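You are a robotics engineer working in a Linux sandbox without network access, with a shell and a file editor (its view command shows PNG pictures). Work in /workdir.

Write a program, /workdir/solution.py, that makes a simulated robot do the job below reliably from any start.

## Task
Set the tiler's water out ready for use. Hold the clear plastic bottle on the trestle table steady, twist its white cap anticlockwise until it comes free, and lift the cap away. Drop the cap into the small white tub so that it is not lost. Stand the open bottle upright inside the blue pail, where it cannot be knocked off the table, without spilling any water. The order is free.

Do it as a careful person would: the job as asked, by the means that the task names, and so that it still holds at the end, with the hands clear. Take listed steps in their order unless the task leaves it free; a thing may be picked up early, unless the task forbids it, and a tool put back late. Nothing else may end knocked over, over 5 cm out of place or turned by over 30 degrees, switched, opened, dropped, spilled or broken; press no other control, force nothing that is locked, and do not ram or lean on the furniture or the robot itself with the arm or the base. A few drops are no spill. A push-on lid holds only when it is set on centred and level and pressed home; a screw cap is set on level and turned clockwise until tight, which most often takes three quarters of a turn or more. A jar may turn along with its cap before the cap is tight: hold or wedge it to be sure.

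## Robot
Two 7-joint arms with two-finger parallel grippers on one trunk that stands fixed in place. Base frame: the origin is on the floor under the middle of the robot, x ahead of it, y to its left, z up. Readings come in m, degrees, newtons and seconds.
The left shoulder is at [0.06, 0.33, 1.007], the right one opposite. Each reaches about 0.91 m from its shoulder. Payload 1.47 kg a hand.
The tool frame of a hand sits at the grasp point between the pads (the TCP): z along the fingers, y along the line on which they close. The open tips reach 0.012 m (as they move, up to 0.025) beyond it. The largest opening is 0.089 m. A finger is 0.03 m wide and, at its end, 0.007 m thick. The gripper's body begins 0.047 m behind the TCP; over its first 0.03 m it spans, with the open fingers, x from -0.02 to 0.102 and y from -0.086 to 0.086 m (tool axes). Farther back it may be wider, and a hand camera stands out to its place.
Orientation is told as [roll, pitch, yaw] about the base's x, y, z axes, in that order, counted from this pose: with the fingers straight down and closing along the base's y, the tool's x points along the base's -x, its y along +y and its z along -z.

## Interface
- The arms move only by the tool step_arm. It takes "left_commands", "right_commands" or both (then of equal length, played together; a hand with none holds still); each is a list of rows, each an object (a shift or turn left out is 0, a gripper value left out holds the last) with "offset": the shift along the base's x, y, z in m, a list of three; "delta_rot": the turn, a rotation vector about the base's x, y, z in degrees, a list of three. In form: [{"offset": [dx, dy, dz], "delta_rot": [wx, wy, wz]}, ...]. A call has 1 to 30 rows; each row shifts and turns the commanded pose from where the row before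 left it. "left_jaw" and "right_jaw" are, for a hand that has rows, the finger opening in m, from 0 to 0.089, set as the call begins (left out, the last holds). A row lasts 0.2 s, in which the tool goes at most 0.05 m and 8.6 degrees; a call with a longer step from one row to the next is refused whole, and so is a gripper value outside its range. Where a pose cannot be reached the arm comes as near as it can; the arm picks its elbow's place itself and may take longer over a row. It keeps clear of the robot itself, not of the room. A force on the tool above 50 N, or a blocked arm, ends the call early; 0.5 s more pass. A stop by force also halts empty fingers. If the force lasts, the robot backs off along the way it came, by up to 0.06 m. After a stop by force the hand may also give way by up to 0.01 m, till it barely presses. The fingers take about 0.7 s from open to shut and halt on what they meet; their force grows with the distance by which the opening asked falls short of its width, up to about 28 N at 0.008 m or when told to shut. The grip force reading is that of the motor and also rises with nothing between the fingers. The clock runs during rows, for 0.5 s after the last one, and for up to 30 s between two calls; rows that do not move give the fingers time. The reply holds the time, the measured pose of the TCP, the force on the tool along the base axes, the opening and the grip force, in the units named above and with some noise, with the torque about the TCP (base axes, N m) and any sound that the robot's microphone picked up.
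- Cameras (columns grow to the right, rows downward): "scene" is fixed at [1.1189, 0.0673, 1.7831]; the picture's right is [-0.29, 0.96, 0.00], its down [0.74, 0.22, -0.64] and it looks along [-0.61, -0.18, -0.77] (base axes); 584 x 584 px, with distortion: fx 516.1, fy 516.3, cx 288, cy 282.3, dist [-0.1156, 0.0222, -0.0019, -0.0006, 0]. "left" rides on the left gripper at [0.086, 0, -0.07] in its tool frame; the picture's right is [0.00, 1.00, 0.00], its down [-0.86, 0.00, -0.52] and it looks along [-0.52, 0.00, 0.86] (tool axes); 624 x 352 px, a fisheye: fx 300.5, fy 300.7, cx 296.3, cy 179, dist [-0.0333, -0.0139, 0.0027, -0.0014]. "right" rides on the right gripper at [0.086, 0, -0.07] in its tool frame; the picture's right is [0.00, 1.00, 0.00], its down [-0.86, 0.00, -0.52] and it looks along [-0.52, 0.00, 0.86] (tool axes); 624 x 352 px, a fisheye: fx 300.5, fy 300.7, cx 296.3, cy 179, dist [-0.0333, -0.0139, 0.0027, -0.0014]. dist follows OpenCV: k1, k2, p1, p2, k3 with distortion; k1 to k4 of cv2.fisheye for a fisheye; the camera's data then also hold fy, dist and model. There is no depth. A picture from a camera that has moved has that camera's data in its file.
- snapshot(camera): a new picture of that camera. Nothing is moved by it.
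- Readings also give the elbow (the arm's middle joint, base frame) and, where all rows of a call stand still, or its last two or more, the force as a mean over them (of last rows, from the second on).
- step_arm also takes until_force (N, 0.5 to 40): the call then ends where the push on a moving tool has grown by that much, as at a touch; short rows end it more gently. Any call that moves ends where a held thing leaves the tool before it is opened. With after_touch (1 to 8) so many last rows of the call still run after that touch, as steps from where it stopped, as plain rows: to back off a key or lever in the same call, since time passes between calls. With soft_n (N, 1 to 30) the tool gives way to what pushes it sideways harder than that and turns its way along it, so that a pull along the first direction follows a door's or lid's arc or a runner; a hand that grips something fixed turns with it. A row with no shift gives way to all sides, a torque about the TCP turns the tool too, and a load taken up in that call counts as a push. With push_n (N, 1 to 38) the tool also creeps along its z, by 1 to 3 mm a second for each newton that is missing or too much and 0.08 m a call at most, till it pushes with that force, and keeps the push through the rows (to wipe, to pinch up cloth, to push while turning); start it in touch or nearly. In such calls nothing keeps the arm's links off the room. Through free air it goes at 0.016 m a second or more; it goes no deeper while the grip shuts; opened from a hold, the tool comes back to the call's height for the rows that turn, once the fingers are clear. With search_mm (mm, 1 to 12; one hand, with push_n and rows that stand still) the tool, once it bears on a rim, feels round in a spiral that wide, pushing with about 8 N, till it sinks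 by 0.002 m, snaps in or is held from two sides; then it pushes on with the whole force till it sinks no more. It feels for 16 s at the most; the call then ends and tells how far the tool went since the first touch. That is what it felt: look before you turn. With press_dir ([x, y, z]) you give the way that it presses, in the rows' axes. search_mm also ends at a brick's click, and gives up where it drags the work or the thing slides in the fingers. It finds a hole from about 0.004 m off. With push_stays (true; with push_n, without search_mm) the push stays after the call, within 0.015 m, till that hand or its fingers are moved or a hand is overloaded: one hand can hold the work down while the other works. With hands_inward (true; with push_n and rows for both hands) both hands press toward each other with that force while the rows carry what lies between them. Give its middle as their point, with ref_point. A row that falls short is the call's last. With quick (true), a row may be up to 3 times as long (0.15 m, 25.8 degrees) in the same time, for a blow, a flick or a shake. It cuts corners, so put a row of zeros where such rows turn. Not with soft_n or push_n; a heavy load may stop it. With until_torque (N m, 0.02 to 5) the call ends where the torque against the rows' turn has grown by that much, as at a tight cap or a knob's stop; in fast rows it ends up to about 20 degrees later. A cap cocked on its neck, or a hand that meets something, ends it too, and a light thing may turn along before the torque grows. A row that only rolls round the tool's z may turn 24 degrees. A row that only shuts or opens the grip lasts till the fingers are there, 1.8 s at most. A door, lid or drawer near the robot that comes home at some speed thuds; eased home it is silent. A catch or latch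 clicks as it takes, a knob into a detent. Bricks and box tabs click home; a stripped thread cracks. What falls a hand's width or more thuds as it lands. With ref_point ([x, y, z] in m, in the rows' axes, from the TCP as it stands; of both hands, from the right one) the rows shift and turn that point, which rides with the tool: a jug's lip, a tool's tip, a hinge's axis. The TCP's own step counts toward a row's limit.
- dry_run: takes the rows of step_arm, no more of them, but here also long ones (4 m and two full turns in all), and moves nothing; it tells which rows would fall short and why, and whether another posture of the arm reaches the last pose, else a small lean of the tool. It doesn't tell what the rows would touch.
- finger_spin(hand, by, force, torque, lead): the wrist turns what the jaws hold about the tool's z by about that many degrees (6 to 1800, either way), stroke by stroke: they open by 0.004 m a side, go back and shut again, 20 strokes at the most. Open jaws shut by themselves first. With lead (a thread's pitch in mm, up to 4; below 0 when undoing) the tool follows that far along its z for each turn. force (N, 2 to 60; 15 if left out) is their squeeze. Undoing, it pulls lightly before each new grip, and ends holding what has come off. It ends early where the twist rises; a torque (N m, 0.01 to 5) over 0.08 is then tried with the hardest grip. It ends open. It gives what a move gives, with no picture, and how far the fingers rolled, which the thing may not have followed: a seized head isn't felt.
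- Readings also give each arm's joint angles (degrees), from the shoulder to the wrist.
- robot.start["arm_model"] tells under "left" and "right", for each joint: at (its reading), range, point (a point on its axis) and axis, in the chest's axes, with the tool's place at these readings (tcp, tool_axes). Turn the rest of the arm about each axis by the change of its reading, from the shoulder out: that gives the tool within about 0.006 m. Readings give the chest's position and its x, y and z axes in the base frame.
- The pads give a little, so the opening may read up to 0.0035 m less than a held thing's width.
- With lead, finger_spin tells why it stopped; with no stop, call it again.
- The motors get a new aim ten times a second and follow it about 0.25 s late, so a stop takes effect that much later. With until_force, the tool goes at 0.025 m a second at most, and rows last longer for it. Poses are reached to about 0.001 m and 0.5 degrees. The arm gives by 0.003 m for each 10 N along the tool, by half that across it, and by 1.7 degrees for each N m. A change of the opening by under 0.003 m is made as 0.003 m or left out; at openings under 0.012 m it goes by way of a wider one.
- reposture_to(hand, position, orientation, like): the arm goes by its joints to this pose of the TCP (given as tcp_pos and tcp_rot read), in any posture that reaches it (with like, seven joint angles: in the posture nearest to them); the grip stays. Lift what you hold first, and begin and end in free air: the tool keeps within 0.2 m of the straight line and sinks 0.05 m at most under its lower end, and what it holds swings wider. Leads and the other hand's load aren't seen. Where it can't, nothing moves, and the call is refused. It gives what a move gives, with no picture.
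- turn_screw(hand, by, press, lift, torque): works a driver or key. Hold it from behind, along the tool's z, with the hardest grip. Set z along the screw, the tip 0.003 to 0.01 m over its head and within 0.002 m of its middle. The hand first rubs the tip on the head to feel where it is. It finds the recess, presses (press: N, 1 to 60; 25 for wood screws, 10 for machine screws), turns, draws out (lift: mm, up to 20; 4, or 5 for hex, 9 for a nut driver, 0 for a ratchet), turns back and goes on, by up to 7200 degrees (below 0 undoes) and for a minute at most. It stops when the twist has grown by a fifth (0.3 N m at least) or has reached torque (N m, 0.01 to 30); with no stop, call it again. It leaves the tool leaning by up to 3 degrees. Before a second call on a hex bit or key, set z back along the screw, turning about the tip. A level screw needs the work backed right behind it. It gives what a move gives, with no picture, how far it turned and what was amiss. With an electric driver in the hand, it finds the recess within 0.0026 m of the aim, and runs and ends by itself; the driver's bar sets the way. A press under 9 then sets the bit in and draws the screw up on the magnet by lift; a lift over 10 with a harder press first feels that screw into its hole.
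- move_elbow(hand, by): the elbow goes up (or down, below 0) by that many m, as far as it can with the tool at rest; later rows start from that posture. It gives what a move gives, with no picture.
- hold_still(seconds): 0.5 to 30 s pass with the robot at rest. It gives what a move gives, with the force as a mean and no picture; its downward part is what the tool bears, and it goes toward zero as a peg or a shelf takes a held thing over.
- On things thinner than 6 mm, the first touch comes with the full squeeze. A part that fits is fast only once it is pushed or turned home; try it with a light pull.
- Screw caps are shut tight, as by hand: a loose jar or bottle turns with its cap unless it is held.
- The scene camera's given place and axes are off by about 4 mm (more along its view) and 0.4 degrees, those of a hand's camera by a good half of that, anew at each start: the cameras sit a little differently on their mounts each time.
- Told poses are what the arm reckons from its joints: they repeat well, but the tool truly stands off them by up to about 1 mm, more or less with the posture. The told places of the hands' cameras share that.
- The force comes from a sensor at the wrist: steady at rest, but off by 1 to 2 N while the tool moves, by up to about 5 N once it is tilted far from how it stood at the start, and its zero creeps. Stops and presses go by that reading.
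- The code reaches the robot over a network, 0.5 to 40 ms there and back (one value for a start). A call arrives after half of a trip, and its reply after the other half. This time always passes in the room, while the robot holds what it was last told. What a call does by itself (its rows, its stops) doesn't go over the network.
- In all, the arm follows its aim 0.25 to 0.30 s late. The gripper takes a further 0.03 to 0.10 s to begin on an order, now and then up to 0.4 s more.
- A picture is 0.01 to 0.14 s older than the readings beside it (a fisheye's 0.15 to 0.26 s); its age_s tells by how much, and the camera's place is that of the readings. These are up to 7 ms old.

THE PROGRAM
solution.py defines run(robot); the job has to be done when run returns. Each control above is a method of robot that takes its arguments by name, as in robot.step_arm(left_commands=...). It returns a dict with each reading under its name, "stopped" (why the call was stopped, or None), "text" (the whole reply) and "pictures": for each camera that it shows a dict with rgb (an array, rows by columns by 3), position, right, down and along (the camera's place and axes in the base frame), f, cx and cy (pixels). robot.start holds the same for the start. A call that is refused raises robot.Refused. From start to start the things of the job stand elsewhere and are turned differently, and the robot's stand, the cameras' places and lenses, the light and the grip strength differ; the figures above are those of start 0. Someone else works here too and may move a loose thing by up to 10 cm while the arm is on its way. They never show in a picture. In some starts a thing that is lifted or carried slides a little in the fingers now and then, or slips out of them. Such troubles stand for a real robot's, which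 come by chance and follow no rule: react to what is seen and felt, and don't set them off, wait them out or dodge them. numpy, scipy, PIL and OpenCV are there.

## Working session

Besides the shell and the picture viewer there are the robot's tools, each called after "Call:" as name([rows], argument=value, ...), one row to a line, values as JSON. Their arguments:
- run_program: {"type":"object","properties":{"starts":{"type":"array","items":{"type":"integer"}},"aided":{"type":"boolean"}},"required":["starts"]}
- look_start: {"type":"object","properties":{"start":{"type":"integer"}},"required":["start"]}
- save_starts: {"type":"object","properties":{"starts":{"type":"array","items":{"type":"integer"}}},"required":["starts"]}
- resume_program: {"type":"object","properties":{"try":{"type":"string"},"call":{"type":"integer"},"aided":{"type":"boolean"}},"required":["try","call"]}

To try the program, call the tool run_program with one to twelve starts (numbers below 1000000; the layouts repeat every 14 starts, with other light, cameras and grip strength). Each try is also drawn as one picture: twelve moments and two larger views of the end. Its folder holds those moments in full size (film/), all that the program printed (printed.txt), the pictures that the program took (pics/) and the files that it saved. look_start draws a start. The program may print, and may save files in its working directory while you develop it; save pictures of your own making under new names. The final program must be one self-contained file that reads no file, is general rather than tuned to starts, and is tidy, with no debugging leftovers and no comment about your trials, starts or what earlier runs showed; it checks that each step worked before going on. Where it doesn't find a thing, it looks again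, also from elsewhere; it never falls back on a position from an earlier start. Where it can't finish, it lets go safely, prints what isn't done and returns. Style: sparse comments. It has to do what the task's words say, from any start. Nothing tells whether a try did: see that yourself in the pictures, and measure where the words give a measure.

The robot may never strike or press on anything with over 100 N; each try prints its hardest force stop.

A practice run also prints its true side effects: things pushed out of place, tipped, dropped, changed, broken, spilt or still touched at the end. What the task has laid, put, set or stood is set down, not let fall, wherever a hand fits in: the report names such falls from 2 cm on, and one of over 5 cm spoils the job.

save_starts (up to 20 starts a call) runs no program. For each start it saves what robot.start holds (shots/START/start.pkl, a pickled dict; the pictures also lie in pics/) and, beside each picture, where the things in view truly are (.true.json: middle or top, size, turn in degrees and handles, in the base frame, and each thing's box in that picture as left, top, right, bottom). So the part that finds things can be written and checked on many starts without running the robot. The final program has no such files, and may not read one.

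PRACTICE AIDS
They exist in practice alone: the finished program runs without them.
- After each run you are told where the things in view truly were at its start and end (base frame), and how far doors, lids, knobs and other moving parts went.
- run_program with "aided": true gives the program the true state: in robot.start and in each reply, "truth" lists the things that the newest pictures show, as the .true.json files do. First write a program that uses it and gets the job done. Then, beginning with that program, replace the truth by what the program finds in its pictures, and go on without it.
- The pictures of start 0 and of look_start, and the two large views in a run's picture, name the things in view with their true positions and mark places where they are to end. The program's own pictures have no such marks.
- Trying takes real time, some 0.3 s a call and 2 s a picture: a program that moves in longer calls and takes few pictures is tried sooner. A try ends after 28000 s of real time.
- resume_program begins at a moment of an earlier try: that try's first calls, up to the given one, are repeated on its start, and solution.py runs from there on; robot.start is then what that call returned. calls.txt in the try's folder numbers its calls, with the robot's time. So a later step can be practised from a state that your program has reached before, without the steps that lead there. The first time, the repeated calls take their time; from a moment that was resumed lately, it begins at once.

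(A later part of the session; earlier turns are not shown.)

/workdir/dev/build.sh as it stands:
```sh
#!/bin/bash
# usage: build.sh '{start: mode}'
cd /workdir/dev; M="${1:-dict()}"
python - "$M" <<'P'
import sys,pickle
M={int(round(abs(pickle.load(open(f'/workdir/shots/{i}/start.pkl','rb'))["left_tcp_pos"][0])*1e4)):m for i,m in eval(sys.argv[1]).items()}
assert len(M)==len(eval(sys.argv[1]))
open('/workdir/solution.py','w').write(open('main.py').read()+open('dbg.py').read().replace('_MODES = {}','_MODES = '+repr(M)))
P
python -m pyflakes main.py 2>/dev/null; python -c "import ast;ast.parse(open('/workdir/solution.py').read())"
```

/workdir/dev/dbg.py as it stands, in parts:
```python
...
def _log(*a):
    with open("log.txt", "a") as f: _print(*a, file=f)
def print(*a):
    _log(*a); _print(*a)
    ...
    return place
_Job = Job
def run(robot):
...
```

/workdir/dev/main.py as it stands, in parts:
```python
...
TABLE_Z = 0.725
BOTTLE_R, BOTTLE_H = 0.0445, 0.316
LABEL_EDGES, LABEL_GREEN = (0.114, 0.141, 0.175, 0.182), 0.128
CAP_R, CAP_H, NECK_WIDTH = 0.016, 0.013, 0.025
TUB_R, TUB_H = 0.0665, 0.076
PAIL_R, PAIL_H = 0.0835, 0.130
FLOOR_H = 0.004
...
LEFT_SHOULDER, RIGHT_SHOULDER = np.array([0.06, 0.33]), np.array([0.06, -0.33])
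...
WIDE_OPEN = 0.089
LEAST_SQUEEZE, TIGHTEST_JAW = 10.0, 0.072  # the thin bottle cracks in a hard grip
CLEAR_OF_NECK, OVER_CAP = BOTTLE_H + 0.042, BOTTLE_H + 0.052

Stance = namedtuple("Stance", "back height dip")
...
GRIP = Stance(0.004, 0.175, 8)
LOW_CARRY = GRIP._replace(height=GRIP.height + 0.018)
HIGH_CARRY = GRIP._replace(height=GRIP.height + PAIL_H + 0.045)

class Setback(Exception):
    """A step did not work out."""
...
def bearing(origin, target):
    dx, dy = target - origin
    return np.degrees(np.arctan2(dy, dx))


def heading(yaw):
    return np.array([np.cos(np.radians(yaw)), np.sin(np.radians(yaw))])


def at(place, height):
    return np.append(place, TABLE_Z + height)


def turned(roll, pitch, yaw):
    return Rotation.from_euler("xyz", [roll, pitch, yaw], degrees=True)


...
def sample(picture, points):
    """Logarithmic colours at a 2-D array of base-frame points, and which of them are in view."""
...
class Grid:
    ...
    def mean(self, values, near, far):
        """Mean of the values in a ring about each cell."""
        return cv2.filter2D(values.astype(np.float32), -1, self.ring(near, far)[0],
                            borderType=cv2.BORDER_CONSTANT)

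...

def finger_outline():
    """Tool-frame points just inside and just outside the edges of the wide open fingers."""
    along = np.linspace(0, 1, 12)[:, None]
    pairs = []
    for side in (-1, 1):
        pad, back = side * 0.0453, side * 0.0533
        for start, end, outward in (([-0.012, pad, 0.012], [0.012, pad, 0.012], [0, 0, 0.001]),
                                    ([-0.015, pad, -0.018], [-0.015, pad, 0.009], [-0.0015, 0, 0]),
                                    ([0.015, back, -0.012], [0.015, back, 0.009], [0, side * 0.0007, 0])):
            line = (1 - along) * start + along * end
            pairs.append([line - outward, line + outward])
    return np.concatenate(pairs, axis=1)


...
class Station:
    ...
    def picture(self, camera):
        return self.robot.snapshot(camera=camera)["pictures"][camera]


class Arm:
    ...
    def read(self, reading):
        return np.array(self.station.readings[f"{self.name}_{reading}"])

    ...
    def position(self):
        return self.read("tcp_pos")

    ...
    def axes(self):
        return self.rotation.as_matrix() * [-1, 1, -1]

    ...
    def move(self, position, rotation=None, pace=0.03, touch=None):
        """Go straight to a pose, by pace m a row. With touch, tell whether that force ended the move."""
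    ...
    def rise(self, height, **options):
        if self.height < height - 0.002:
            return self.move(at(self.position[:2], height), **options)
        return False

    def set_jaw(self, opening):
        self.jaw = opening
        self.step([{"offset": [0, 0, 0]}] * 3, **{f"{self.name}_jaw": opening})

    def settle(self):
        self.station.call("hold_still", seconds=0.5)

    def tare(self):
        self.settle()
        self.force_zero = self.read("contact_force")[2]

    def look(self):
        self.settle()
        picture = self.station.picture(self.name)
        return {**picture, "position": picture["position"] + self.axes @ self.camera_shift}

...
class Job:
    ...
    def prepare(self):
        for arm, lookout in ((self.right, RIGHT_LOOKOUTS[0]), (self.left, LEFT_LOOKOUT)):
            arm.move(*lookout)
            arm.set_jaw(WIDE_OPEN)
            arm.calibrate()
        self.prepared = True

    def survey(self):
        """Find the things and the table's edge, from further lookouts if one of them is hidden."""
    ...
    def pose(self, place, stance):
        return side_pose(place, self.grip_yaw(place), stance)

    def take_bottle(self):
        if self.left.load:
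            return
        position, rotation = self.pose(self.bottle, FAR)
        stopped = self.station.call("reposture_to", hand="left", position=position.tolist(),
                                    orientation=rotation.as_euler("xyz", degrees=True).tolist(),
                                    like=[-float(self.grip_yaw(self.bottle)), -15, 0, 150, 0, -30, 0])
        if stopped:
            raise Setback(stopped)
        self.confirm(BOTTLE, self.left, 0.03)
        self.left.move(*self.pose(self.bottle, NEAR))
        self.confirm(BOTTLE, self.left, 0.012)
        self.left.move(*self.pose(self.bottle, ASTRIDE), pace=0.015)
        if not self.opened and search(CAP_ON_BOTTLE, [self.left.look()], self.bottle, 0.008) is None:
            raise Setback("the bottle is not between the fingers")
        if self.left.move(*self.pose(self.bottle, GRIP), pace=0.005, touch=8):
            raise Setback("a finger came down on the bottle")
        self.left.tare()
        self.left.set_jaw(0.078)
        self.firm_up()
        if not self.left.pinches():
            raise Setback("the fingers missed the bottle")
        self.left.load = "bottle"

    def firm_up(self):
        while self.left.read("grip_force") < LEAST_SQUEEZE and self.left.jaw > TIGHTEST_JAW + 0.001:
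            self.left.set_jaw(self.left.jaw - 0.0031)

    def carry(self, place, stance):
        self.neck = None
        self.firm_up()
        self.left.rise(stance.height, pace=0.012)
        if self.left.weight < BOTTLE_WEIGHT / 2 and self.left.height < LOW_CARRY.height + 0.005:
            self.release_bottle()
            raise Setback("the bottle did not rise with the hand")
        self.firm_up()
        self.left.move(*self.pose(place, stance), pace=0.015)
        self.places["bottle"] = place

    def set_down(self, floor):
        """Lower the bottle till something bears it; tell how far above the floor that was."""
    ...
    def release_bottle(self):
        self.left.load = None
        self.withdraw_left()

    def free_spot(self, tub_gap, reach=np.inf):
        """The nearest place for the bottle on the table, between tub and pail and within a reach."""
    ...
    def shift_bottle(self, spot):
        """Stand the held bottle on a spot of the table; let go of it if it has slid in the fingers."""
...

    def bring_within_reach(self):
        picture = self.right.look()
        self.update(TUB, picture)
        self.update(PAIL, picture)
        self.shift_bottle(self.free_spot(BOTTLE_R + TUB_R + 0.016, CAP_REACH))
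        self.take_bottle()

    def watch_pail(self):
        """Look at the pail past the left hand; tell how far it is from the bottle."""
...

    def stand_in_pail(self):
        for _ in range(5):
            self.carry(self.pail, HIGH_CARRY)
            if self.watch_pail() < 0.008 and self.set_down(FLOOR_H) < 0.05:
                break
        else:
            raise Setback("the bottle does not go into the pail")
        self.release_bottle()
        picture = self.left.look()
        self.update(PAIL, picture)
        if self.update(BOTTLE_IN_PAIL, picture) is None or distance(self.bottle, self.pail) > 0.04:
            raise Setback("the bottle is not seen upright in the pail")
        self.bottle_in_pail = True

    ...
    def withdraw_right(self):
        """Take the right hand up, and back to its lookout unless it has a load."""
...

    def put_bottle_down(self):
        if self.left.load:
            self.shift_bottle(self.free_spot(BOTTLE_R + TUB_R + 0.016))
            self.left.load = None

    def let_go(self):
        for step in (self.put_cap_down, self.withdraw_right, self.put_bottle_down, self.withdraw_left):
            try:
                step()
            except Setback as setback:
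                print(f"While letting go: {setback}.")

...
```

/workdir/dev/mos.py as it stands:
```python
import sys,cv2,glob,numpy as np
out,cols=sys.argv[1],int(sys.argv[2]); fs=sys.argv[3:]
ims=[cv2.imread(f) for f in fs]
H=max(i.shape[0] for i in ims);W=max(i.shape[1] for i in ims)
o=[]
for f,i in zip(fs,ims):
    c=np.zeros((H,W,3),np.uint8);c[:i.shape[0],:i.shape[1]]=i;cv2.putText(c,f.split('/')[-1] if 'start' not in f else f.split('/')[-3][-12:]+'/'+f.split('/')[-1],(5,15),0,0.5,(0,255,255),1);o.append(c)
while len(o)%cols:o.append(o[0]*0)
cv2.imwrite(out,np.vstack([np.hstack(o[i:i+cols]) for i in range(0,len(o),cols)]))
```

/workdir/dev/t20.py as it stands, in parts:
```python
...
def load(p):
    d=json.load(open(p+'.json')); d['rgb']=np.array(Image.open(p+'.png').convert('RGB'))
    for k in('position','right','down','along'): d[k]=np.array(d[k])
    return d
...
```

```bash
cd /workdir; cat runs/010_start0/printed.txt | cut -c1-200 | head -20; ls runs/027_start111/pics; for i in 2 3 4 5 6 7 8 9; do echo "--- e$i"; grep -n "left_jaw\|jaw" dev/e$i.py | head -8 | cut -c1-160; done; tail -n 25 runs/004_start0/printed.txt | cut -c1-200
```

```text
down w 0.0888 g 0.0 Fz 0.1 z 0.9093 {}
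grip80 w 0.0828 g 7.0 Fz 0.7 z 0.9098 {}
spin w 0.0828 g 7.2 Fz 0.1 z 0.9096 {'stopped': 'it has come off its thread and is still held', 'fingers rolled': -420.0, 'strokes': 3}
yaw -153.0 -153.0
open w 0.0883 g 0.1 Fz 0.1 z 0.9095 {}
grip0.085 w 0.0857 g 2.8 Fz 0.1 z 0.91 {}
   lifted w 0.0852 g 2.7 Fz -3.8 z 0.9153 {}
open w 0.0888 g 0.1 Fz 0.0 z 0.9057 {}
grip0.083 w 0.0845 g 4.0 Fz 0.9 z 0.906 {}
   lifted w 0.0845 g 4.0 Fz -6.6 z 0.9151 {}
open w 0.0888 g 0.0 Fz 0.1 z 0.9099 {}
grip0.082 w 0.084 g 4.5 Fz 0.7 z 0.9101 {}
   lifted w 0.0835 g 4.8 Fz -6.7 z 0.9142 {}
open w 0.0888 g 0.5 Fz 0.1 z 0.9104 {}
grip0.081 w 0.0833 g 6.3 Fz 1.9 z 0.911 {}
   lifted w 0.0828 g 5.6 Fz -6.7 z 0.9122 {}
squeeze0.079 w 0.0816 g 9.6 Fz 2.6 z 0.9125 {}
squeeze0.076 w 0.0804 g 13.3 Fz 3.1 z 0.9126 {}
squeeze0.073 w 0.078 g 17.4 Fz 3.3 z 0.9125 {}
squeeze0.07 w 0.0763 g 17.4 Fz 2.9 z 0.9127 {}
072_left.json
072_left.png
--- e2
--- e3
22:    b.move('right',c+[0,0,0.010],step=0.01,jaw=0.055)
--- e4
--- e5
56:    b.move('right',c+[0,0,0.0135],step=0.008,jaw=0.055,tag='oncap'); look(b,'cap2','right')
--- e6
--- e7
24:    b.move('right',c+[0,0,0.0135],step=0.008,jaw=0.055)
--- e8
--- e9
15:    R.set_jaw(0); show("shut")
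right_torque: [0.01, 0.01, 0.0]
right_width: 0.0324
right_grip_force: 27.5
right_joint angles: [6.2, 22.3, 25.9, 75.3, -9.5, 84.8, -154.3]
right_elbow: [0.2119, -0.2909, 1.26]
chest position: [0.0001, -0.0001, 1.007]
chest axes: [[1.0, 0.0, -0.0001], [0.0, 1.0, 0.0], [0.0001, 0.0, 1.0]]
fingers rolled: -430.0
strokes: 3
stopped: it has come off its thread and is still held dict_keys(['stopped', 'text', 'time', 'left_tcp_pos', 'left_tcp_rot', 'left_contact_force', 'left_torque', 'left_width', 'left_grip_force', 'left_
    TRUE water bottle [0.578, -0.081, 0.882] -153.0 1
    TRUE lid [0.579, -0.081, 1.046] -82.0 0
    TRUE water bottle [0.578, -0.081, 0.882] -153.0 1
    TRUE lid [0.579, -0.081, 1.046] -82.0 0
    TRUE water bottle [0.578, -0.081, 0.882] -153.0 1
    TRUE lid [0.579, -0.081, 1.046] -82.0 0
[move] t=54.8 stop=None
    r [0.5802, -0.0814, 1.0857] [-0.1, 0.3, 5.6] F[-0.1, 0.0, 0.0] T[-0.01, -0.02, 0.01] w0.0324 g27.7 q[7.4, 23.8, 25.9, 68.3, -10.1, 90.4, -154.3]
    l [0.5737, -0.0787, 0.9116] [-0.2, 81.6, 147.2] F[-0.1, 0.1, -6.4] T[0.02, 0.03, 0.02] w0.0761 g16.9 q[39.0, 43.7, 4.6, 121.1, 11.0, -67.2, -6.1]
    TRUE water bottle [0.578, -0.081, 0.882] -153.0 1
    TRUE lid [0.58, -0.081, 1.076] -82.0 0
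    TRUE water bottle [0.578, -0.081, 0.882] -153.0 1
    TRUE lid [0.58, -0.081, 1.076] -82.0 0
    TRUE water bottle [0.578, -0.081, 0.882] -153.0 1
    TRUE lid [0.58, -0.081, 1.076] -82.0 0
```

```bash
cd /workdir; grep -i -n "crack" runs/010_start*/printed.txt | cut -c1-260; sed -n 20,40p runs/010_start0/printed.txt | cut -c1-200; for s in 3 8 9 11 13; do echo "-- $s"; grep "squeeze" runs/010_start$s/printed.txt | cut -c1-120; done; python3 dev/mos.py dev/m111.png 2 runs/027_start111/pics/072_left.png runs/025_start111/pics/098_left.png runs/025_start111/pics/026_left.png runs/025_start111/pics/022_left.png
```

```text
runs/010_start0/printed.txt:21:squeeze0.066 w 0.0727 g 23.6 Fz 3.6 z 0.9129 {'heard': 'crack'}
squeeze0.07 w 0.0763 g 17.4 Fz 2.9 z 0.9127 {}
squeeze0.066 w 0.0727 g 23.6 Fz 3.6 z 0.9129 {'heard': 'crack'}
squeeze0.06 w 0.0727 g 23.0 Fz 3.6 z 0.9129 {}
again 81 w 0.0811 g 0.8 Fz 0.2 z 0.9128 {}
-- 3
squeeze0.079 w 0.0812 g 11.4 Fz 2.3 z 0.9135 {}
squeeze0.076 w 0.0792 g 16.1 Fz 2.7 z 0.9137 {}
squeeze0.073 w 0.0776 g 17.9 Fz 3.1 z 0.9137 {}
squeeze0.07 w 0.076 g 23.4 Fz 3.5 z 0.9138 {}
squeeze0.066 w 0.076 g 22.7 Fz 3.4 z 0.9139 {}
squeeze0.06 w 0.076 g 23.1 Fz 3.4 z 0.9139 {}
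-- 8
squeeze0.079 w 0.0808 g 7.2 Fz 2.4 z 0.914 {}
squeeze0.076 w 0.0788 g 12.2 Fz 3.0 z 0.9141 {}
squeeze0.073 w 0.0772 g 18.3 Fz 3.3 z 0.9142 {}
squeeze0.07 w 0.0751 g 18.2 Fz 3.9 z 0.9143 {}
squeeze0.066 w 0.072 g 23.6 Fz 3.4 z 0.9145 {}
squeeze0.06 w 0.072 g 23.5 Fz 3.4 z 0.9145 {}
-- 9
squeeze0.079 w 0.0812 g 7.2 Fz 0.9 z 0.9114 {}
squeeze0.076 w 0.0794 g 12.5 Fz 0.0 z 0.9116 {}
squeeze0.073 w 0.0784 g 15.4 Fz 1.9 z 0.9117 {}
squeeze0.07 w 0.0763 g 17.1 Fz 2.7 z 0.9118 {}
squeeze0.066 w 0.0745 g 22.3 Fz 2.5 z 0.9118 {}
squeeze0.06 w 0.0745 g 22.6 Fz 2.6 z 0.9118 {}
-- 11
squeeze0.079 w 0.0808 g 7.1 Fz 0.6 z 0.9117 {}
squeeze0.076 w 0.0784 g 12.4 Fz 0.8 z 0.9119 {}
squeeze0.073 w 0.0772 g 16.5 Fz 3.4 z 0.912 {}
squeeze0.07 w 0.076 g 23.7 Fz 3.3 z 0.912 {}
squeeze0.066 w 0.076 g 23.8 Fz 3.6 z 0.912 {}
squeeze0.06 w 0.076 g 23.9 Fz 3.7 z 0.912 {}
-- 13
squeeze0.079 w 0.0809 g 6.4 Fz 4.3 z 0.9111 {}
squeeze0.076 w 0.0789 g 9.9 Fz 4.6 z 0.9113 {}
squeeze0.073 w 0.0772 g 14.5 Fz 5.2 z 0.9113 {}
squeeze0.07 w 0.0752 g 17.4 Fz 5.0 z 0.9113 {}
squeeze0.066 w 0.0716 g 23.1 Fz 5.6 z 0.9116 {}
squeeze0.06 w 0.0716 g 23.0 Fz 5.6 z 0.9116 {}
```

View /workdir/dev/m111.png

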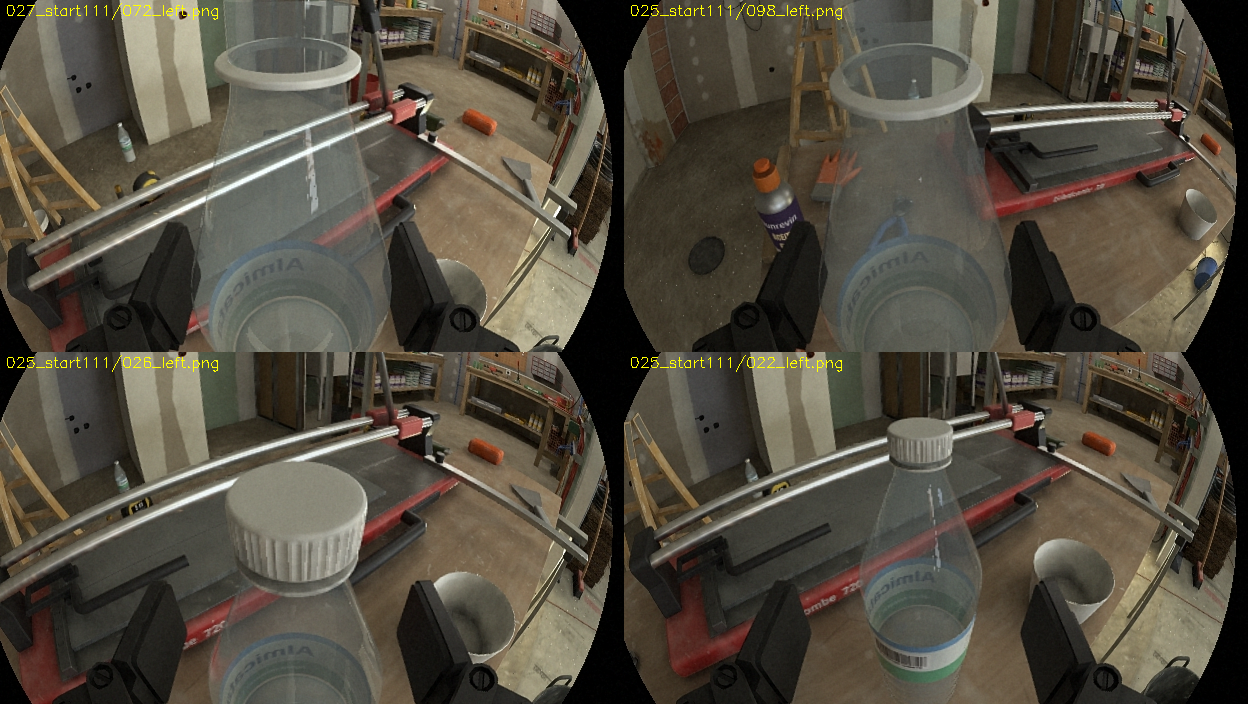

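```bash
cd /workdir; cat dev/main.py > solution.py; cat >> solution.py <<'E'

def run(robot):
    import pickle
    job = Job(robot); L, R = job.left, job.right
    job.prepare(); job.survey(); job.take_bottle(); job.bring_within_reach()
    out = []
    def true():
        t = [t for t in job.station.readings.get("truth") or [] if t["name"] == "water bottle"]
        return t[0]["centre"] if t else None
    yaw = bearing(RIGHT_SHOULDER, job.bottle) - 60
    try:
        R.move(at(job.bottle + 0.31 * heading(yaw - 97), 0.38), turned(45, 0, yaw), pace=0.04)
        print("right q", R.read("joint angles"))
    except Setback as e:
        print("right", e, R.read("joint angles"))
    for h in (0, 0.02, 0.04):
        if h:
            L.load = None
            L.set_jaw(WIDE_OPEN)
            L.move(*job.pose(job.bottle, GRIP._replace(height=GRIP.height + h)), pace=0.008)
            L.tare(); L.set_jaw(0.078); job.firm_up(); L.load = "bottle"
        L.rise(GRIP.height + PAIL_H + 0.07, pace=0.012)
        L.settle(); c = true()
        out.append(dict(h=h, left=L.look(), right=R.look(), true=c, tcp=L.position, axes=L.axes, place=job.bottle))
        print(h, c, L.position, L.read("joint angles"), L.read("grip_force"))
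        pickle.dump(out, open("data.pkl", "wb"))
        job.set_down(0)
E
```

```text
(no output)
```

Call:
run_program(starts=[40,41,42,43,44,45,46,47,49,51], aided=true)

```text
start 40: the program ran to its end; ended at 105 s after 75 calls; force stops 0; side effects: bottle a is still touched; picture: runs/028_start40/film.png
truly, at the start (base frame, m): water bottle middle [0.689, 0.028, 0.881], turned 42.0 degrees; lid middle [0.689, 0.028, 1.035], turned 42.0 degrees; batch tub middle [0.67, -0.27, 0.763], turned 2.0 degrees; mixing pail middle [0.609, 0.201, 0.79], turned 176.0 degrees
truly, at the end (base frame, m): water bottle middle [0.601, -0.033, 0.881], turned 37.0 degrees; lid middle [0.601, -0.033, 1.035], turned 37.0 degrees; batch tub middle [0.67, -0.27, 0.763], turned 2.0 degrees; mixing pail middle [0.609, 0.201, 0.79], turned 176.0 degrees; breaker lever middle [0.953, 0.146, 0.81], turned to -0.0 degrees (shut 0.0, open 9.0); marked tile middle [0.99, -0.107, 0.775], turned -90.0 degrees
truly, parts that move: breaker lever turns from 0 (shut) to 9 (open) degrees: -0 at the start, -0 to -0 on the way, -0 at the end
right q [  41.4  -57.8  -38.5  144.6    1.5   54.3 -140.8]
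0 [0.598, -0.03, 1.078] [ 0.5926 -0.027   1.0977] [ 26.7  12.8   8.6 129.6   2.7 -44.3  -3.7] 14.3
0.02 [0.6, -0.032, 1.062] [ 0.5929 -0.0274  1.099 ] [ 25.7  12.7   9.3 129.5   1.7 -44.   -3.3] 14.6
0.04 [0.6, -0.032, 1.043] [ 0.5925 -0.0272  1.1   ] [ 25.1  12.5   9.9 129.6   1.7 -43.9  -3.3] 13.8

start 41: the program ran to its end; ended at 96 s after 67 calls; force stops 0; side effects: bottle a is still touched; picture: runs/028_start41/film.png
truly, at the start (base frame, m): water bottle middle [0.612, -0.102, 0.881], turned 89.0 degrees; lid middle [0.612, -0.102, 1.035], turned 89.0 degrees; batch tub middle [0.57, -0.356, 0.763], turned 51.0 degrees; mixing pail middle [0.568, 0.119, 0.79], turned 50.0 degrees
truly, at the end (base frame, m): water bottle middle [0.618, -0.104, 0.882], turned 91.0 degrees; lid middle [0.617, -0.104, 1.035], turned 91.0 degrees; batch tub middle [0.57, -0.356, 0.763], turned 51.0 degrees; mixing pail middle [0.568, 0.119, 0.79], turned 50.0 degrees; breaker lever middle [0.903, 0.046, 0.81], turned to -0.0 degrees (shut 0.0, open 9.0); marked tile middle [0.94, -0.207, 0.775], turned -90.0 degrees; tile cutter middle [0.906, -0.29, 0.808], turned -90.0 degrees
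truly, parts that move: breaker lever turns from 0 (shut) to 9 (open) degrees: -0 at the start, -0 to -0 on the way, -0 at the end
right q [  44.5  -70.   -43.6  145.3  -15.1   58.5 -127.4]
0 [0.616, -0.102, 1.079] [ 0.6116 -0.0981  1.0987] [ 35.8  21.4   2.8 116.4   1.4 -39.7  -2.1] 9.2
0.02 [0.617, -0.103, 1.061] [ 0.6119 -0.099   1.0981] [ 34.1  21.6   4.4 116.3   0.4 -39.7  -1.9] 12.0
0.04 [0.617, -0.104, 1.042] [ 0.6113 -0.0987  1.0997] [ 33.9  21.4   5.2 116.4   2.2 -39.8  -3.9] 12.7

start 42: the program ran to its end; ended at 104 s after 72 calls; force stops 0; side effects: bottle a is still touched; picture: runs/028_start42/film.png
truly, at the start (base frame, m): water bottle middle [0.605, -0.02, 0.881], turned -153.0 degrees; lid middle [0.605, -0.02, 1.035], turned -153.0 degrees; batch tub middle [0.609, -0.457, 0.763], turned 143.0 degrees; mixing pail middle [0.599, 0.252, 0.79], turned -90.0 degrees
truly, at the end (base frame, m): water bottle middle [0.602, -0.031, 0.882], turned -155.0 degrees; lid middle [0.601, -0.031, 1.035], turned -155.0 degrees; batch tub middle [0.609, -0.457, 0.763], turned 143.0 degrees; mixing pail middle [0.599, 0.252, 0.79], turned -90.0 degrees; breaker lever middle [0.953, 0.046, 0.81], turned to -0.0 degrees (shut 0.0, open 9.0)
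truly, parts that move: breaker lever turns from 0 (shut) to 9 (open) degrees: -0 at the start, -0 to -0 on the way, -0 at the end
right q [  49.5  -63.9  -42.9  144.5   -9.4   55.  -131.9]
0 [0.597, -0.028, 1.078] [ 0.5925 -0.0249  1.0975] [ 3.35e+01  1.26e+01 -1.00e-01  1.30e+02 -9.00e-01 -4.45e+01  6.00e-01] 14.9
0.02 [0.599, -0.03, 1.062] [ 0.5914 -0.0247  1.0996] [ 34.2  12.   -0.2 130.1   0.7 -44.   -0.5] 9.4
0.04 [0.601, -0.031, 1.043] [ 0.5911 -0.0243  1.0995] [ 32.7  12.    1.5 130.2   1.  -44.   -1.1] 10.4

start 43: the program ran to its end; ended at 103 s after 72 calls; force stops 0; side effects: bottle a is still touched; picture: runs/028_start43/film.png
truly, at the start (base frame, m): water bottle middle [0.615, 0.059, 0.881], turned 111.0 degrees; lid middle [0.615, 0.059, 1.035], turned 111.0 degrees; batch tub middle [0.647, -0.171, 0.763], turned 93.0 degrees; mixing pail middle [0.637, 0.289, 0.79], turned -75.0 degrees
truly, at the end (base frame, m): water bottle middle [0.587, -0.003, 0.882], turned 103.0 degrees; lid middle [0.588, -0.005, 1.035], turned 103.0 degrees; batch tub middle [0.647, -0.171, 0.763], turned 93.0 degrees; mixing pail middle [0.637, 0.289, 0.79], turned -75.0 degrees; breaker lever middle [0.953, 0.096, 0.81], turned to -0.0 degrees (shut 0.0, open 9.0)
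truly, parts that move: breaker lever turns from 0 (shut) to 9 (open) degrees: -0 at the start, -0 to -0 on the way, -0 at the end
right q [  28.1  -48.7  -27.9  143.9   19.8   57.2 -155.6]
0 [0.579, 0.002, 1.079] [0.5747 0.005  1.0984] [ 34.6   7.6  -2.7 136.7  -0.9 -46.2   1. ] 10.7
0.02 [0.586, -0.003, 1.06] [0.5737 0.0052 1.0987] [ 34.8   7.4  -2.3 136.9   0.6 -46.3  -0.2] 10.6
0.04 [0.587, -0.003, 1.042] [0.5741 0.0048 1.0985] [ 34.4   7.2  -2.3 136.8  -0.4 -45.6   0.4] 10.2

start 44: the program ran to its end; ended at 101 s after 70 calls; force stops 0; side effects: bottle a is still touched; picture: runs/028_start44/film.png
truly, at the start (base frame, m): water bottle middle [0.653, 0.059, 0.881], turned -178.0 degrees; lid middle [0.653, 0.059, 1.035], turned -178.0 degrees; batch tub middle [0.652, -0.176, 0.763], turned 36.0 degrees; mixing pail middle [0.671, 0.244, 0.79], turned -113.0 degrees
truly, at the end (base frame, m): water bottle middle [0.619, -0.056, 0.882], turned 167.0 degrees; lid middle [0.619, -0.056, 1.035], turned 167.0 degrees; batch tub middle [0.652, -0.176, 0.763], turned 36.0 degrees; mixing pail middle [0.671, 0.244, 0.79], turned -113.0 degrees
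truly, parts that move: breaker lever turns from 0 (shut) to 9 (open) degrees: -0 at the start, -0 to -0 on the way, -0 at the end
right q [  41.2  -58.   -40.   144.    -0.8   53.7 -138.8]
0 [0.617, -0.055, 1.078] [ 0.6133 -0.053   1.097 ] [ 27.1  18.    9.2 122.5   2.4 -42.5  -4.1] 12.5
0.02 [0.618, -0.055, 1.058] [ 0.6127 -0.0514  1.0999] [ 26.4  17.3   9.8 122.8   2.3 -41.7  -4.2] 10.7
0.04 [0.619, -0.056, 1.042] [ 0.6132 -0.0519  1.0999] [ 26.3  17.5  10.1 122.6   2.6 -41.7  -4.9] 10.1

start 45: the program ran to its end; ended at 102 s after 73 calls; force stops 0; side effects: bottle a is still touched; picture: runs/028_start45/film.png
truly, at the start (base frame, m): water bottle middle [0.619, -0.043, 0.881], turned 149.0 degrees; lid middle [0.619, -0.043, 1.035], turned 149.0 degrees; batch tub middle [0.606, -0.391, 0.763], turned 56.0 degrees; mixing pail middle [0.64, 0.35, 0.79], turned -24.0 degrees
truly, at the end (base frame, m): water bottle middle [0.615, -0.053, 0.882], turned 149.0 degrees; lid middle [0.614, -0.053, 1.035], turned 149.0 degrees; batch tub middle [0.606, -0.391, 0.763], turned 56.0 degrees; mixing pail middle [0.64, 0.35, 0.79], turned -24.0 degrees; breaker lever middle [0.953, 0.146, 0.81], turned to -0.0 degrees (shut 0.0, open 9.0); marked tile middle [0.99, -0.107, 0.775], turned -90.0 degrees; tile cutter middle [0.956, -0.19, 0.808], turned -90.0 degrees
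truly, parts that move: breaker lever turns from 0 (shut) to 9 (open) degrees: -0 at the start, -0 to -0 on the way, -0 at the end
right q [  42.9  -60.6  -40.8  144.6   -3.5   54.5 -136.8]
0 [0.61, -0.049, 1.078] [ 0.6041 -0.0469  1.0973] [ 32.4  15.9   2.5 125.1  -0.2 -42.9  -0.7] 13.8
0.02 [0.612, -0.051, 1.064] [ 0.6032 -0.0478  1.0995] [ 31.2  15.7   4.1 125.1   0.5 -42.8  -1.3] 14.4
0.04 [0.614, -0.053, 1.042] [ 0.6027 -0.0481  1.0997] [ 30.9  15.6   5.2 125.1   2.4 -42.4  -2.9] 12.9

start 46: the program crashed; ended at 90 s after 62 calls; force stops 0; side effects: none; picture: runs/028_start46/film.png
truly, at the start (base frame, m): water bottle middle [0.692, 0.004, 0.881], turned 128.0 degrees; lid middle [0.692, 0.004, 1.035], turned 128.0 degrees; batch tub middle [0.713, -0.237, 0.763], turned -30.0 degrees; mixing pail middle [0.678, 0.209, 0.79], turned -141.0 degrees
truly, at the end (base frame, m): water bottle middle [0.63, -0.097, 0.881], turned 122.0 degrees; lid middle [0.63, -0.097, 1.035], turned 122.0 degrees; batch tub middle [0.713, -0.237, 0.763], turned -30.0 degrees; mixing pail middle [0.678, 0.209, 0.79], turned -141.0 degrees
truly, parts that move: breaker lever turns from 0 (shut) to 9 (open) degrees: -0 at the start, -0 to -0 on the way, -0 at the end
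right q [  22.5  -50.4  -30.9  143.8   15.5   56.4 -152.3]
0 [0.63, -0.095, 1.08] [ 0.626  -0.0914  1.0986] [ 3.880e+01  2.260e+01 -2.400e+00  1.147e+02  1.000e-01 -3.910e+01
  9.000e-01] 9.7
0.02 [0.632, -0.097, 1.061] [ 0.6252 -0.0914  1.0988] [ 38.   22.6  -1.8 114.8  -1.  -39.6   1.5] 10.0
Traceback (most recent call last):
  File "solution.py", line 760, in run
    L.rise(GRIP.height + PAIL_H + 0.07, pace=0.012)
    ~~~~~~^^^^^^^^^^^^^^^^^^^^^^^^^^^^^^^^^^^^^^^^^
  File "solution.py", line 323, in rise
    return self.move(at(self.position[:2], height), **options)
           ~~~~~~~~~^^^^^^^^^^^^^^^^^^^^^^^^^^^^^^^^^^^^^^^^^^
  File "solution.py", line 312, in move
    stopped = self.step([row] * min(count, 30), **options)
  File "solution.py", line 301, in step
    return self.station.call("step_arm", **{f"{self.name}_commands": rows}, **options)
           ~~~~~~~~~~~~~~~~~^^^^^^^^^^^^^^^^^^^^^^^^^^^^^^^^^^^^^^^^^^^^^^^^^^^^^^^^^^
  File "solution.py", line 259, in call
    raise Setback(f"the {lost} slipped from the fingers")
<run_path>.Setback: the bottle slipped from the fingers

start 47: the program ran to its end; ended at 106 s after 76 calls; force stops 0; side effects: bottle a is still touched; picture: runs/028_start47/film.png
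truly, at the start (base frame, m): water bottle middle [0.647, -0.023, 0.881], turned 133.0 degrees; lid middle [0.647, -0.023, 1.035], turned 133.0 degrees; batch tub middle [0.634, -0.285, 0.763], turned -43.0 degrees; mixing pail middle [0.624, 0.207, 0.79], turned 113.0 degrees
truly, at the end (base frame, m): water bottle middle [0.612, -0.051, 0.882], turned 130.0 degrees; lid middle [0.61, -0.051, 1.035], turned 130.0 degrees; batch tub middle [0.634, -0.285, 0.763], turned -43.0 degrees; mixing pail middle [0.624, 0.207, 0.79], turned 113.0 degrees; breaker lever middle [0.953, 0.096, 0.81], turned to -0.0 degrees (shut 0.0, open 9.0); marked tile middle [0.99, -0.157, 0.775], turned -90.0 degrees
truly, parts that move: breaker lever turns from 0 (shut) to 9 (open) degrees: -0 at the start, -0 to -0 on the way, -0 at the end
right q [  40.5  -58.9  -39.1  144.8   -0.3   54.2 -139.5]
0 [0.608, -0.047, 1.078] [ 0.6037 -0.0442  1.0978] [ 31.3  15.8   4.3 125.4   2.1 -43.2  -2.7] 17.8
0.02 [0.609, -0.049, 1.061] [ 0.6028 -0.0444  1.0987] [ 29.7  15.3   5.5 125.6   0.6 -42.5  -2.1] 10.9
0.04 [0.612, -0.051, 1.042] [ 0.603  -0.0445  1.099 ] [ 28.6  15.5   6.8 125.5   0.7 -43.   -1.9] 10.9

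start 49: the program crashed; ended at 92 s after 65 calls; force stops 0; side effects: none; picture: runs/028_start49/film.png
truly, at the start (base frame, m): water bottle middle [0.664, -0.19, 0.881], turned 10.0 degrees; lid middle [0.664, -0.19, 1.035], turned 10.0 degrees; batch tub middle [0.607, -0.455, 0.763], turned -92.0 degrees; mixing pail middle [0.632, -0.007, 0.79], turned 99.0 degrees
truly, at the end (base frame, m): water bottle middle [0.665, -0.194, 0.881], turned 4.0 degrees; lid middle [0.665, -0.194, 1.035], turned 4.0 degrees; batch tub middle [0.607, -0.455, 0.763], turned -92.0 degrees; mixing pail middle [0.632, -0.007, 0.79], turned 99.0 degrees; marked tile middle [0.99, -0.207, 0.775], turned -90.0 degrees; tile cutter middle [0.956, -0.29, 0.808], turned -90.0 degrees; breaker lever middle [0.953, 0.046, 0.81], turned to -0.0 degrees (shut 0.0, open 9.0)
truly, parts that move: breaker lever turns from 0 (shut) to 9 (open) degrees: -0 at the start, -0 to -0 on the way, -0 at the end
right q [  40.7  -70.7  -46.2  144.   -20.2   57.3 -123.1]
0 [0.662, -0.192, 1.078] [ 0.6572 -0.1892  1.0976] [ 30.4  38.4  18.2  90.5  10.3 -30.7 -19.7] 13.7
0.02 [0.663, -0.194, 1.062] [ 0.6568 -0.1889  1.0996] [ 31.3  37.9  16.8  90.7  10.2 -30.3 -18.4] 11.8
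Traceback (most recent call last):
  File "solution.py", line 760, in run
    L.rise(GRIP.height + PAIL_H + 0.07, pace=0.012)
    ~~~~~~^^^^^^^^^^^^^^^^^^^^^^^^^^^^^^^^^^^^^^^^^
  File "solution.py", line 323, in rise
    return self.move(at(self.position[:2], height), **options)
           ~~~~~~~~~^^^^^^^^^^^^^^^^^^^^^^^^^^^^^^^^^^^^^^^^^^
  File "solution.py", line 312, in move
    stopped = self.step([row] * min(count, 30), **options)
  File "solution.py", line 301, in step
    return self.station.call("step_arm", **{f"{self.name}_commands": rows}, **options)
           ~~~~~~~~~~~~~~~~~^^^^^^^^^^^^^^^^^^^^^^^^^^^^^^^^^^^^^^^^^^^^^^^^^^^^^^^^^^
  File "solution.py", line 259, in call
    raise Setback(f"the {lost} slipped from the fingers")
<run_path>.Setback: the bottle slipped from the fingers

start 51: the program ran to its end; ended at 99 s after 67 calls; force stops 0; side effects: bottle a is still touched; picture: runs/028_start51/film.png
truly, at the start (base frame, m): water bottle middle [0.574, -0.076, 0.881], turned 166.0 degrees; lid middle [0.574, -0.076, 1.035], turned 166.0 degrees; batch tub middle [0.605, -0.39, 0.763], turned -76.0 degrees; mixing pail middle [0.602, 0.122, 0.79], turned 72.0 degrees
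truly, at the end (base frame, m): water bottle middle [0.579, -0.08, 0.882], turned 164.0 degrees; lid middle [0.579, -0.08, 1.035], turned 164.0 degrees; batch tub middle [0.605, -0.39, 0.763], turned -76.0 degrees; mixing pail middle [0.602, 0.122, 0.79], turned 72.0 degrees; marked tile middle [0.94, -0.107, 0.775], turned -90.0 degrees; breaker lever middle [0.903, 0.146, 0.81], turned to -0.0 degrees (shut 0.0, open 9.0); tile cutter middle [0.906, -0.19, 0.808], turned -90.0 degrees
truly, parts that move: breaker lever turns from 0 (shut) to 9 (open) degrees: -0 at the start, -0 to -0 on the way, -0 at the end
right q [  43.2  -73.2  -41.7  147.1  -12.9   61.8 -130. ]
0 [0.576, -0.076, 1.081] [ 0.5726 -0.073   1.0986] [ 3.930e+01  1.430e+01 -1.200e+00  1.273e+02 -1.000e-01 -4.360e+01
  6.000e-01] 15.4
0.02 [0.578, -0.078, 1.057] [ 0.5722 -0.0737  1.0982] [ 39.2  14.3  -1.1 127.3  -0.4 -43.6   0.2] 9.2
0.04 [0.579, -0.08, 1.042] [ 0.5709 -0.0742  1.1   ] [ 3.920e+01  1.400e+01 -7.000e-01  1.273e+02  4.000e-01 -4.330e+01
 -1.000e-01] 14.9
```

```bash
cd /workdir/dev; cat > t21.py <<'E'
import pickle, glob, numpy as np, cv2
import main as m
tiles=[];strips=[]
for f in sorted(glob.glob('../runs/028_*/data.pkl')):
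    D=pickle.load(open(f,'rb'))
    row=[cv2.resize(d['left']['rgb'][:,120:480],None,fx=0.6,fy=0.6,interpolation=cv2.INTER_AREA) for d in D]
    while len(row)<3: row.append(np.zeros_like(row[0]))
    tiles.append(np.hstack(row))
rows=[np.hstack(tiles[i:i+2]) for i in range(0,10,2)]
cv2.imwrite('m111.png',np.vstack(rows)[:,:,::-1])
E
python3 t21.py
```

```text
(no output)
```

View /workdir/dev/m111.png

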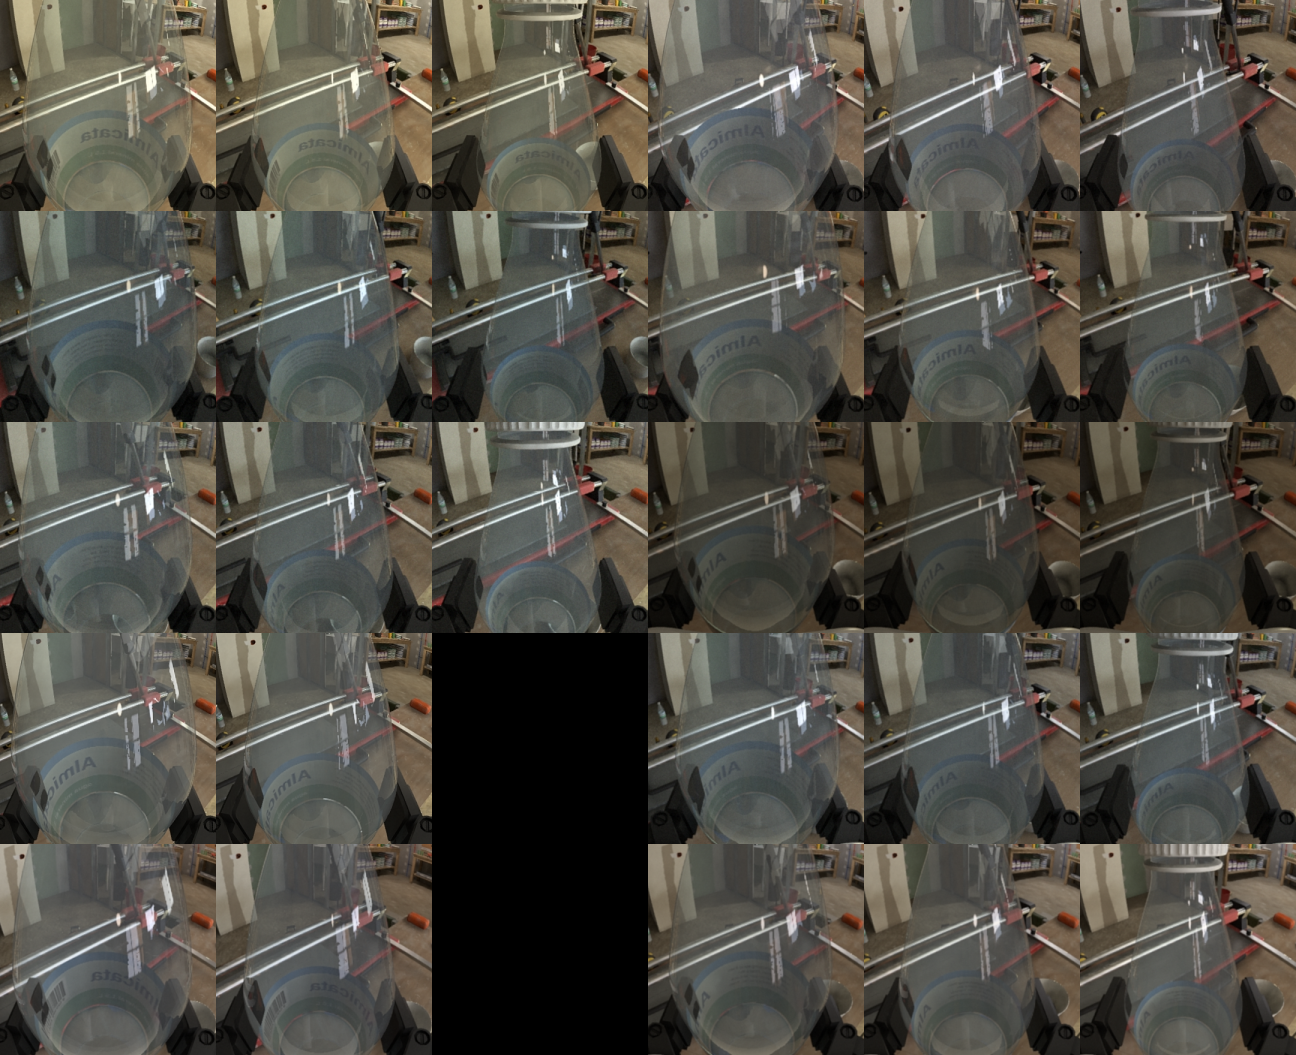

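```bash
cd /workdir/dev; cat > t22.py <<'E'
import pickle, glob, json, numpy as np, cv2
from PIL import Image
import main as m
from main import *
LABEL_BLUE=0.1785
def foot_height(picture, place, highest):
    feet = highest + np.arange(-0.08, 0.02, 0.001)
    behind = bearing(picture["position"][:2], place) + np.arange(-50, 51, 4)
    wall = place + BOTTLE_R * heading(behind).T
    def blue(offset):
        points = np.array([[at(xy, foot + LABEL_BLUE + offset) for xy in wall] for foot in feet])
        colour = sample(picture, points)[0]
        return colour[..., 2] - colour[..., :2].mean(-1)
    line = np.median(blue(0) - (blue(0.008) + blue(-0.008)) / 2, axis=1)
    k=np.argmax(line); rest=line[np.abs(feet-feet[k])>0.008].max()
    return feet[k], line[k], rest
for f in sorted(glob.glob('../runs/028_*/data.pkl')):
    o=[]
    for d in pickle.load(open(f,'rb')):
        hi=d['tcp'][2]-TABLE_Z-GRIP.height
        place=d['tcp'][:2]+0.006*d['axes'][:2,2]
        ft,s,r=foot_height(d['left'],place,hi)
        true=d['true'][2]-0.881
        o.append(f"true {1000*(hi-true):4.0f} seen {1000*(hi-ft):4.0f} ({s:.3f}/{r:.3f})")
    print(f.split('/')[2],' | '.join(o))
def load(p):
    d=json.load(open(p+'.json')); d['rgb']=np.array(Image.open(p+'.png').convert('RGB'))
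    for k in('position','right','down','along'): d[k]=np.array(d[k])
    return d
p=load('../runs/027_start111/pics/072_left')
ax=turned(0.1,82.4,142.1).as_matrix()*[-1,1,-1]
p['position']=p['position']+ax@np.array([-1.3,1.3,2.4])/1000
hi=1.0741-TABLE_Z-GRIP.height
ft,s,r=foot_height(p,np.array([0.6107,-0.0969])+0.006*ax[:2,2],hi); print(hi-ft,s,r)
E
python3 t22.py
```

```text
028_start40 true    1 seen    2 (0.120/0.028) | true   18 seen   17 (0.123/0.028) | true   38 seen   35 (0.142/0.022)
028_start41 true    1 seen   -1 (0.121/0.030) | true   18 seen   19 (0.106/0.022) | true   39 seen   37 (0.139/0.027)
028_start42 true    0 seen    2 (0.113/0.024) | true   19 seen   14 (0.126/0.020) | true   38 seen   30 (0.153/0.035)
028_start43 true    0 seen    1 (0.127/0.029) | true   20 seen   10 (0.135/0.049) | true   38 seen   29 (0.141/0.048)
028_start44 true   -0 seen    1 (0.116/0.027) | true   23 seen   20 (0.110/0.015) | true   39 seen   37 (0.152/0.041)
028_start45 true    0 seen    2 (0.135/0.019) | true   16 seen   16 (0.122/0.012) | true   39 seen   35 (0.127/0.029)
028_start46 true   -0 seen    1 (0.114/0.027) | true   19 seen   16 (0.113/0.018)
028_start47 true    1 seen    1 (0.111/0.028) | true   19 seen   18 (0.115/0.020) | true   38 seen   33 (0.136/0.016)
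028_start49 true    1 seen    2 (0.128/0.025) | true   19 seen   17 (0.126/0.019)
028_start51 true   -1 seen   -0 (0.125/0.021) | true   22 seen   22 (0.127/0.010) | true   39 seen   36 (0.141/0.010)
0.043999999999999984 0.12655902 0.015847683
```

```bash
cd /workdir; python3 - <<'E'
p='dev/main.py'
s=open(p).read()
def rep(old,new):
    global s
    assert s.count(old)==1,old
    s=s.replace(old,new)
rep('''LABEL_EDGES, LABEL_GREEN = (0.114, 0.141, 0.175, 0.182), 0.128
''','''LABEL_EDGES, LABEL_GREEN, LABEL_BLUE = (0.114, 0.141, 0.175, 0.182), 0.128, 0.1785
''')
rep('''LEAST_SQUEEZE, TIGHTEST_JAW = 10.0, 0.072  # the thin bottle cracks in a hard grip
''','''LEAST_SQUEEZE, TIGHTEST_JAW = 10.0, 0.072  # the thin bottle cracks in a hard grip
SAFE_SLIDE, LONGEST_SLIDE = 0.025, 0.065  # of the bottle in the fingers, toward its tapering shoulder
''')
rep('''GRIP.height + PAIL_H + 0.045)''','''GRIP.height + PAIL_H + LONGEST_SLIDE + 0.015)''')
rep('''def finger_outline():''','''def bottle_slide(picture, place, foot):
    """How far a held bottle hangs below the height meant for its foot, told by the label's blue line."""
    slides = np.arange(-0.02, LONGEST_SLIDE + 0.02, 0.001)
    far_wall = place + BOTTLE_R * heading(bearing(picture["position"][:2], place) + np.arange(-50, 51, 4)).T
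    colour, _ = sample(picture, np.array([[at(xy, foot + LABEL_BLUE - slide) for xy in far_wall] for slide in slides]))
    blue = colour[..., 2] - colour[..., :2].mean(-1)
    line = np.median(blue[8:-8] - (blue[:-16] + blue[16:]) / 2, axis=1)
    return slides[8 + np.argmax(line)] if line.max() > 0.06 else 0.0


def finger_outline():''')
rep('''    def carry(self, place, stance):
        self.neck = None
''','''    def lift(self, stance):
        self.neck = None
''')
rep('''        self.firm_up()
        self.left.move(*self.pose(place, stance), pace=0.015)
        self.places["bottle"] = place
''','''        self.firm_up()

    def carry(self, place, stance):
        self.lift(stance)
        level = stance._replace(height=max(stance.height, self.left.height))
        self.left.move(*self.pose(place, level), pace=0.015)
        self.places["bottle"] = place
''')
rep('''    def bring_within_reach(self):''','''    def put_bottle_down(self):
        if self.left.load:
            self.shift_bottle(self.free_spot(BOTTLE_R + TUB_R + 0.016))
            self.release_bottle()

    def bring_within_reach(self):''')
rep('''    def put_bottle_down(self):
        if self.left.load:
            self.shift_bottle(self.free_spot(BOTTLE_R + TUB_R + 0.016))
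            self.left.load = None

    def let_go''','''    def let_go''')
rep('''    def stand_in_pail(self):
        for _ in range(5):
            self.carry(self.pail, HIGH_CARRY)
            if self.watch_pail() < 0.008 and self.set_down(FLOOR_H) < 0.05:
''','''    def stand_in_pail(self):
        self.lift(HIGH_CARRY)
        held_at = self.left.position[:2] + GRIP.back * self.left.axes[:2, 2]
        if bottle_slide(self.left.look(), held_at, self.left.height - GRIP.height) > SAFE_SLIDE:
            self.put_bottle_down()
            raise Setback("the bottle has slid in the fingers")
        for _ in range(5):
            self.carry(self.pail, HIGH_CARRY)
            if self.watch_pail() < 0.008 and self.set_down(FLOOR_H) < LONGEST_SLIDE + 0.015:
''')
open(p,'w').write(s)
p='dev/dbg.py'
s=open(p).read()
s=s.replace('_Job = Job','''_slide = bottle_slide
def bottle_slide(*a):
    v = _slide(*a); _log("    slide seen", round(v * 1000)); return v
_Job = Job''')
open(p,'w').write(s)
E
awk 'length>120{print FILENAME": "FNR": "length}' dev/main.py
dev/build.sh; cat >> solution.py <<'E'
_init = Job.__init__
def _resumed(self, robot):
    _init(self, robot)
    self.prepared = self.opened = self.cap_in_tub = True
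    self.places = dict(bottle=np.array([0.6135, -0.0995]), tub=np.array([0.57, -0.356]), pail=np.array([0.567, 0.119]))
    self.edge = 0.48
    self.left.load, self.left.jaw, self.left.force_zero = "bottle", 0.0749, 0.2
    self.left.camera_shift = np.array([-1.3, 1.3, 2.4]) / 1000
    self.right.camera_shift = np.array([1.0, 0.3, -6.7]) / 1000
    w = Job.work
    def first(self):
        Job.work = w
        self.stand_in_pail(); self.withdraw_right()
    Job.work = first
Job.__init__ = _resumed
E
```

```text
(no output)
```

Call:
resume_program(try="025_start111", call=57, aided=true)

```text
start 111: the program ran to its end; ended at 178 s after 47 calls; force stops 0; side effects: none; picture: runs/029_start111/film.png
truly, at the start (base frame, m): water bottle middle [0.612, -0.102, 0.881], turned 89.0 degrees; lid middle [0.612, -0.102, 1.035], turned 89.0 degrees; batch tub middle [0.57, -0.356, 0.763], turned 51.0 degrees; mixing pail middle [0.568, 0.119, 0.79], turned 50.0 degrees
truly, at the end (base frame, m): water bottle middle [0.569, 0.118, 0.885], turned 112.0 degrees; lid middle [0.57, -0.357, 0.735], turned 155.0 degrees; batch tub middle [0.57, -0.356, 0.763], turned 51.0 degrees; mixing pail middle [0.568, 0.119, 0.79], turned 50.0 degrees
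truly, parts that move: breaker lever turns from 0 (shut) to 9 (open) degrees: -0 at the start, -0 to -0 on the way, -0 at the end; nipper handle turns from 0 (shut) to 12 (open) degrees: -0 at the start, -0 to -0 on the way, -0 at the end
Setback: the bottle has slid in the fingers.
Done: the cap is in the tub and the open bottle stands in the pail.
```

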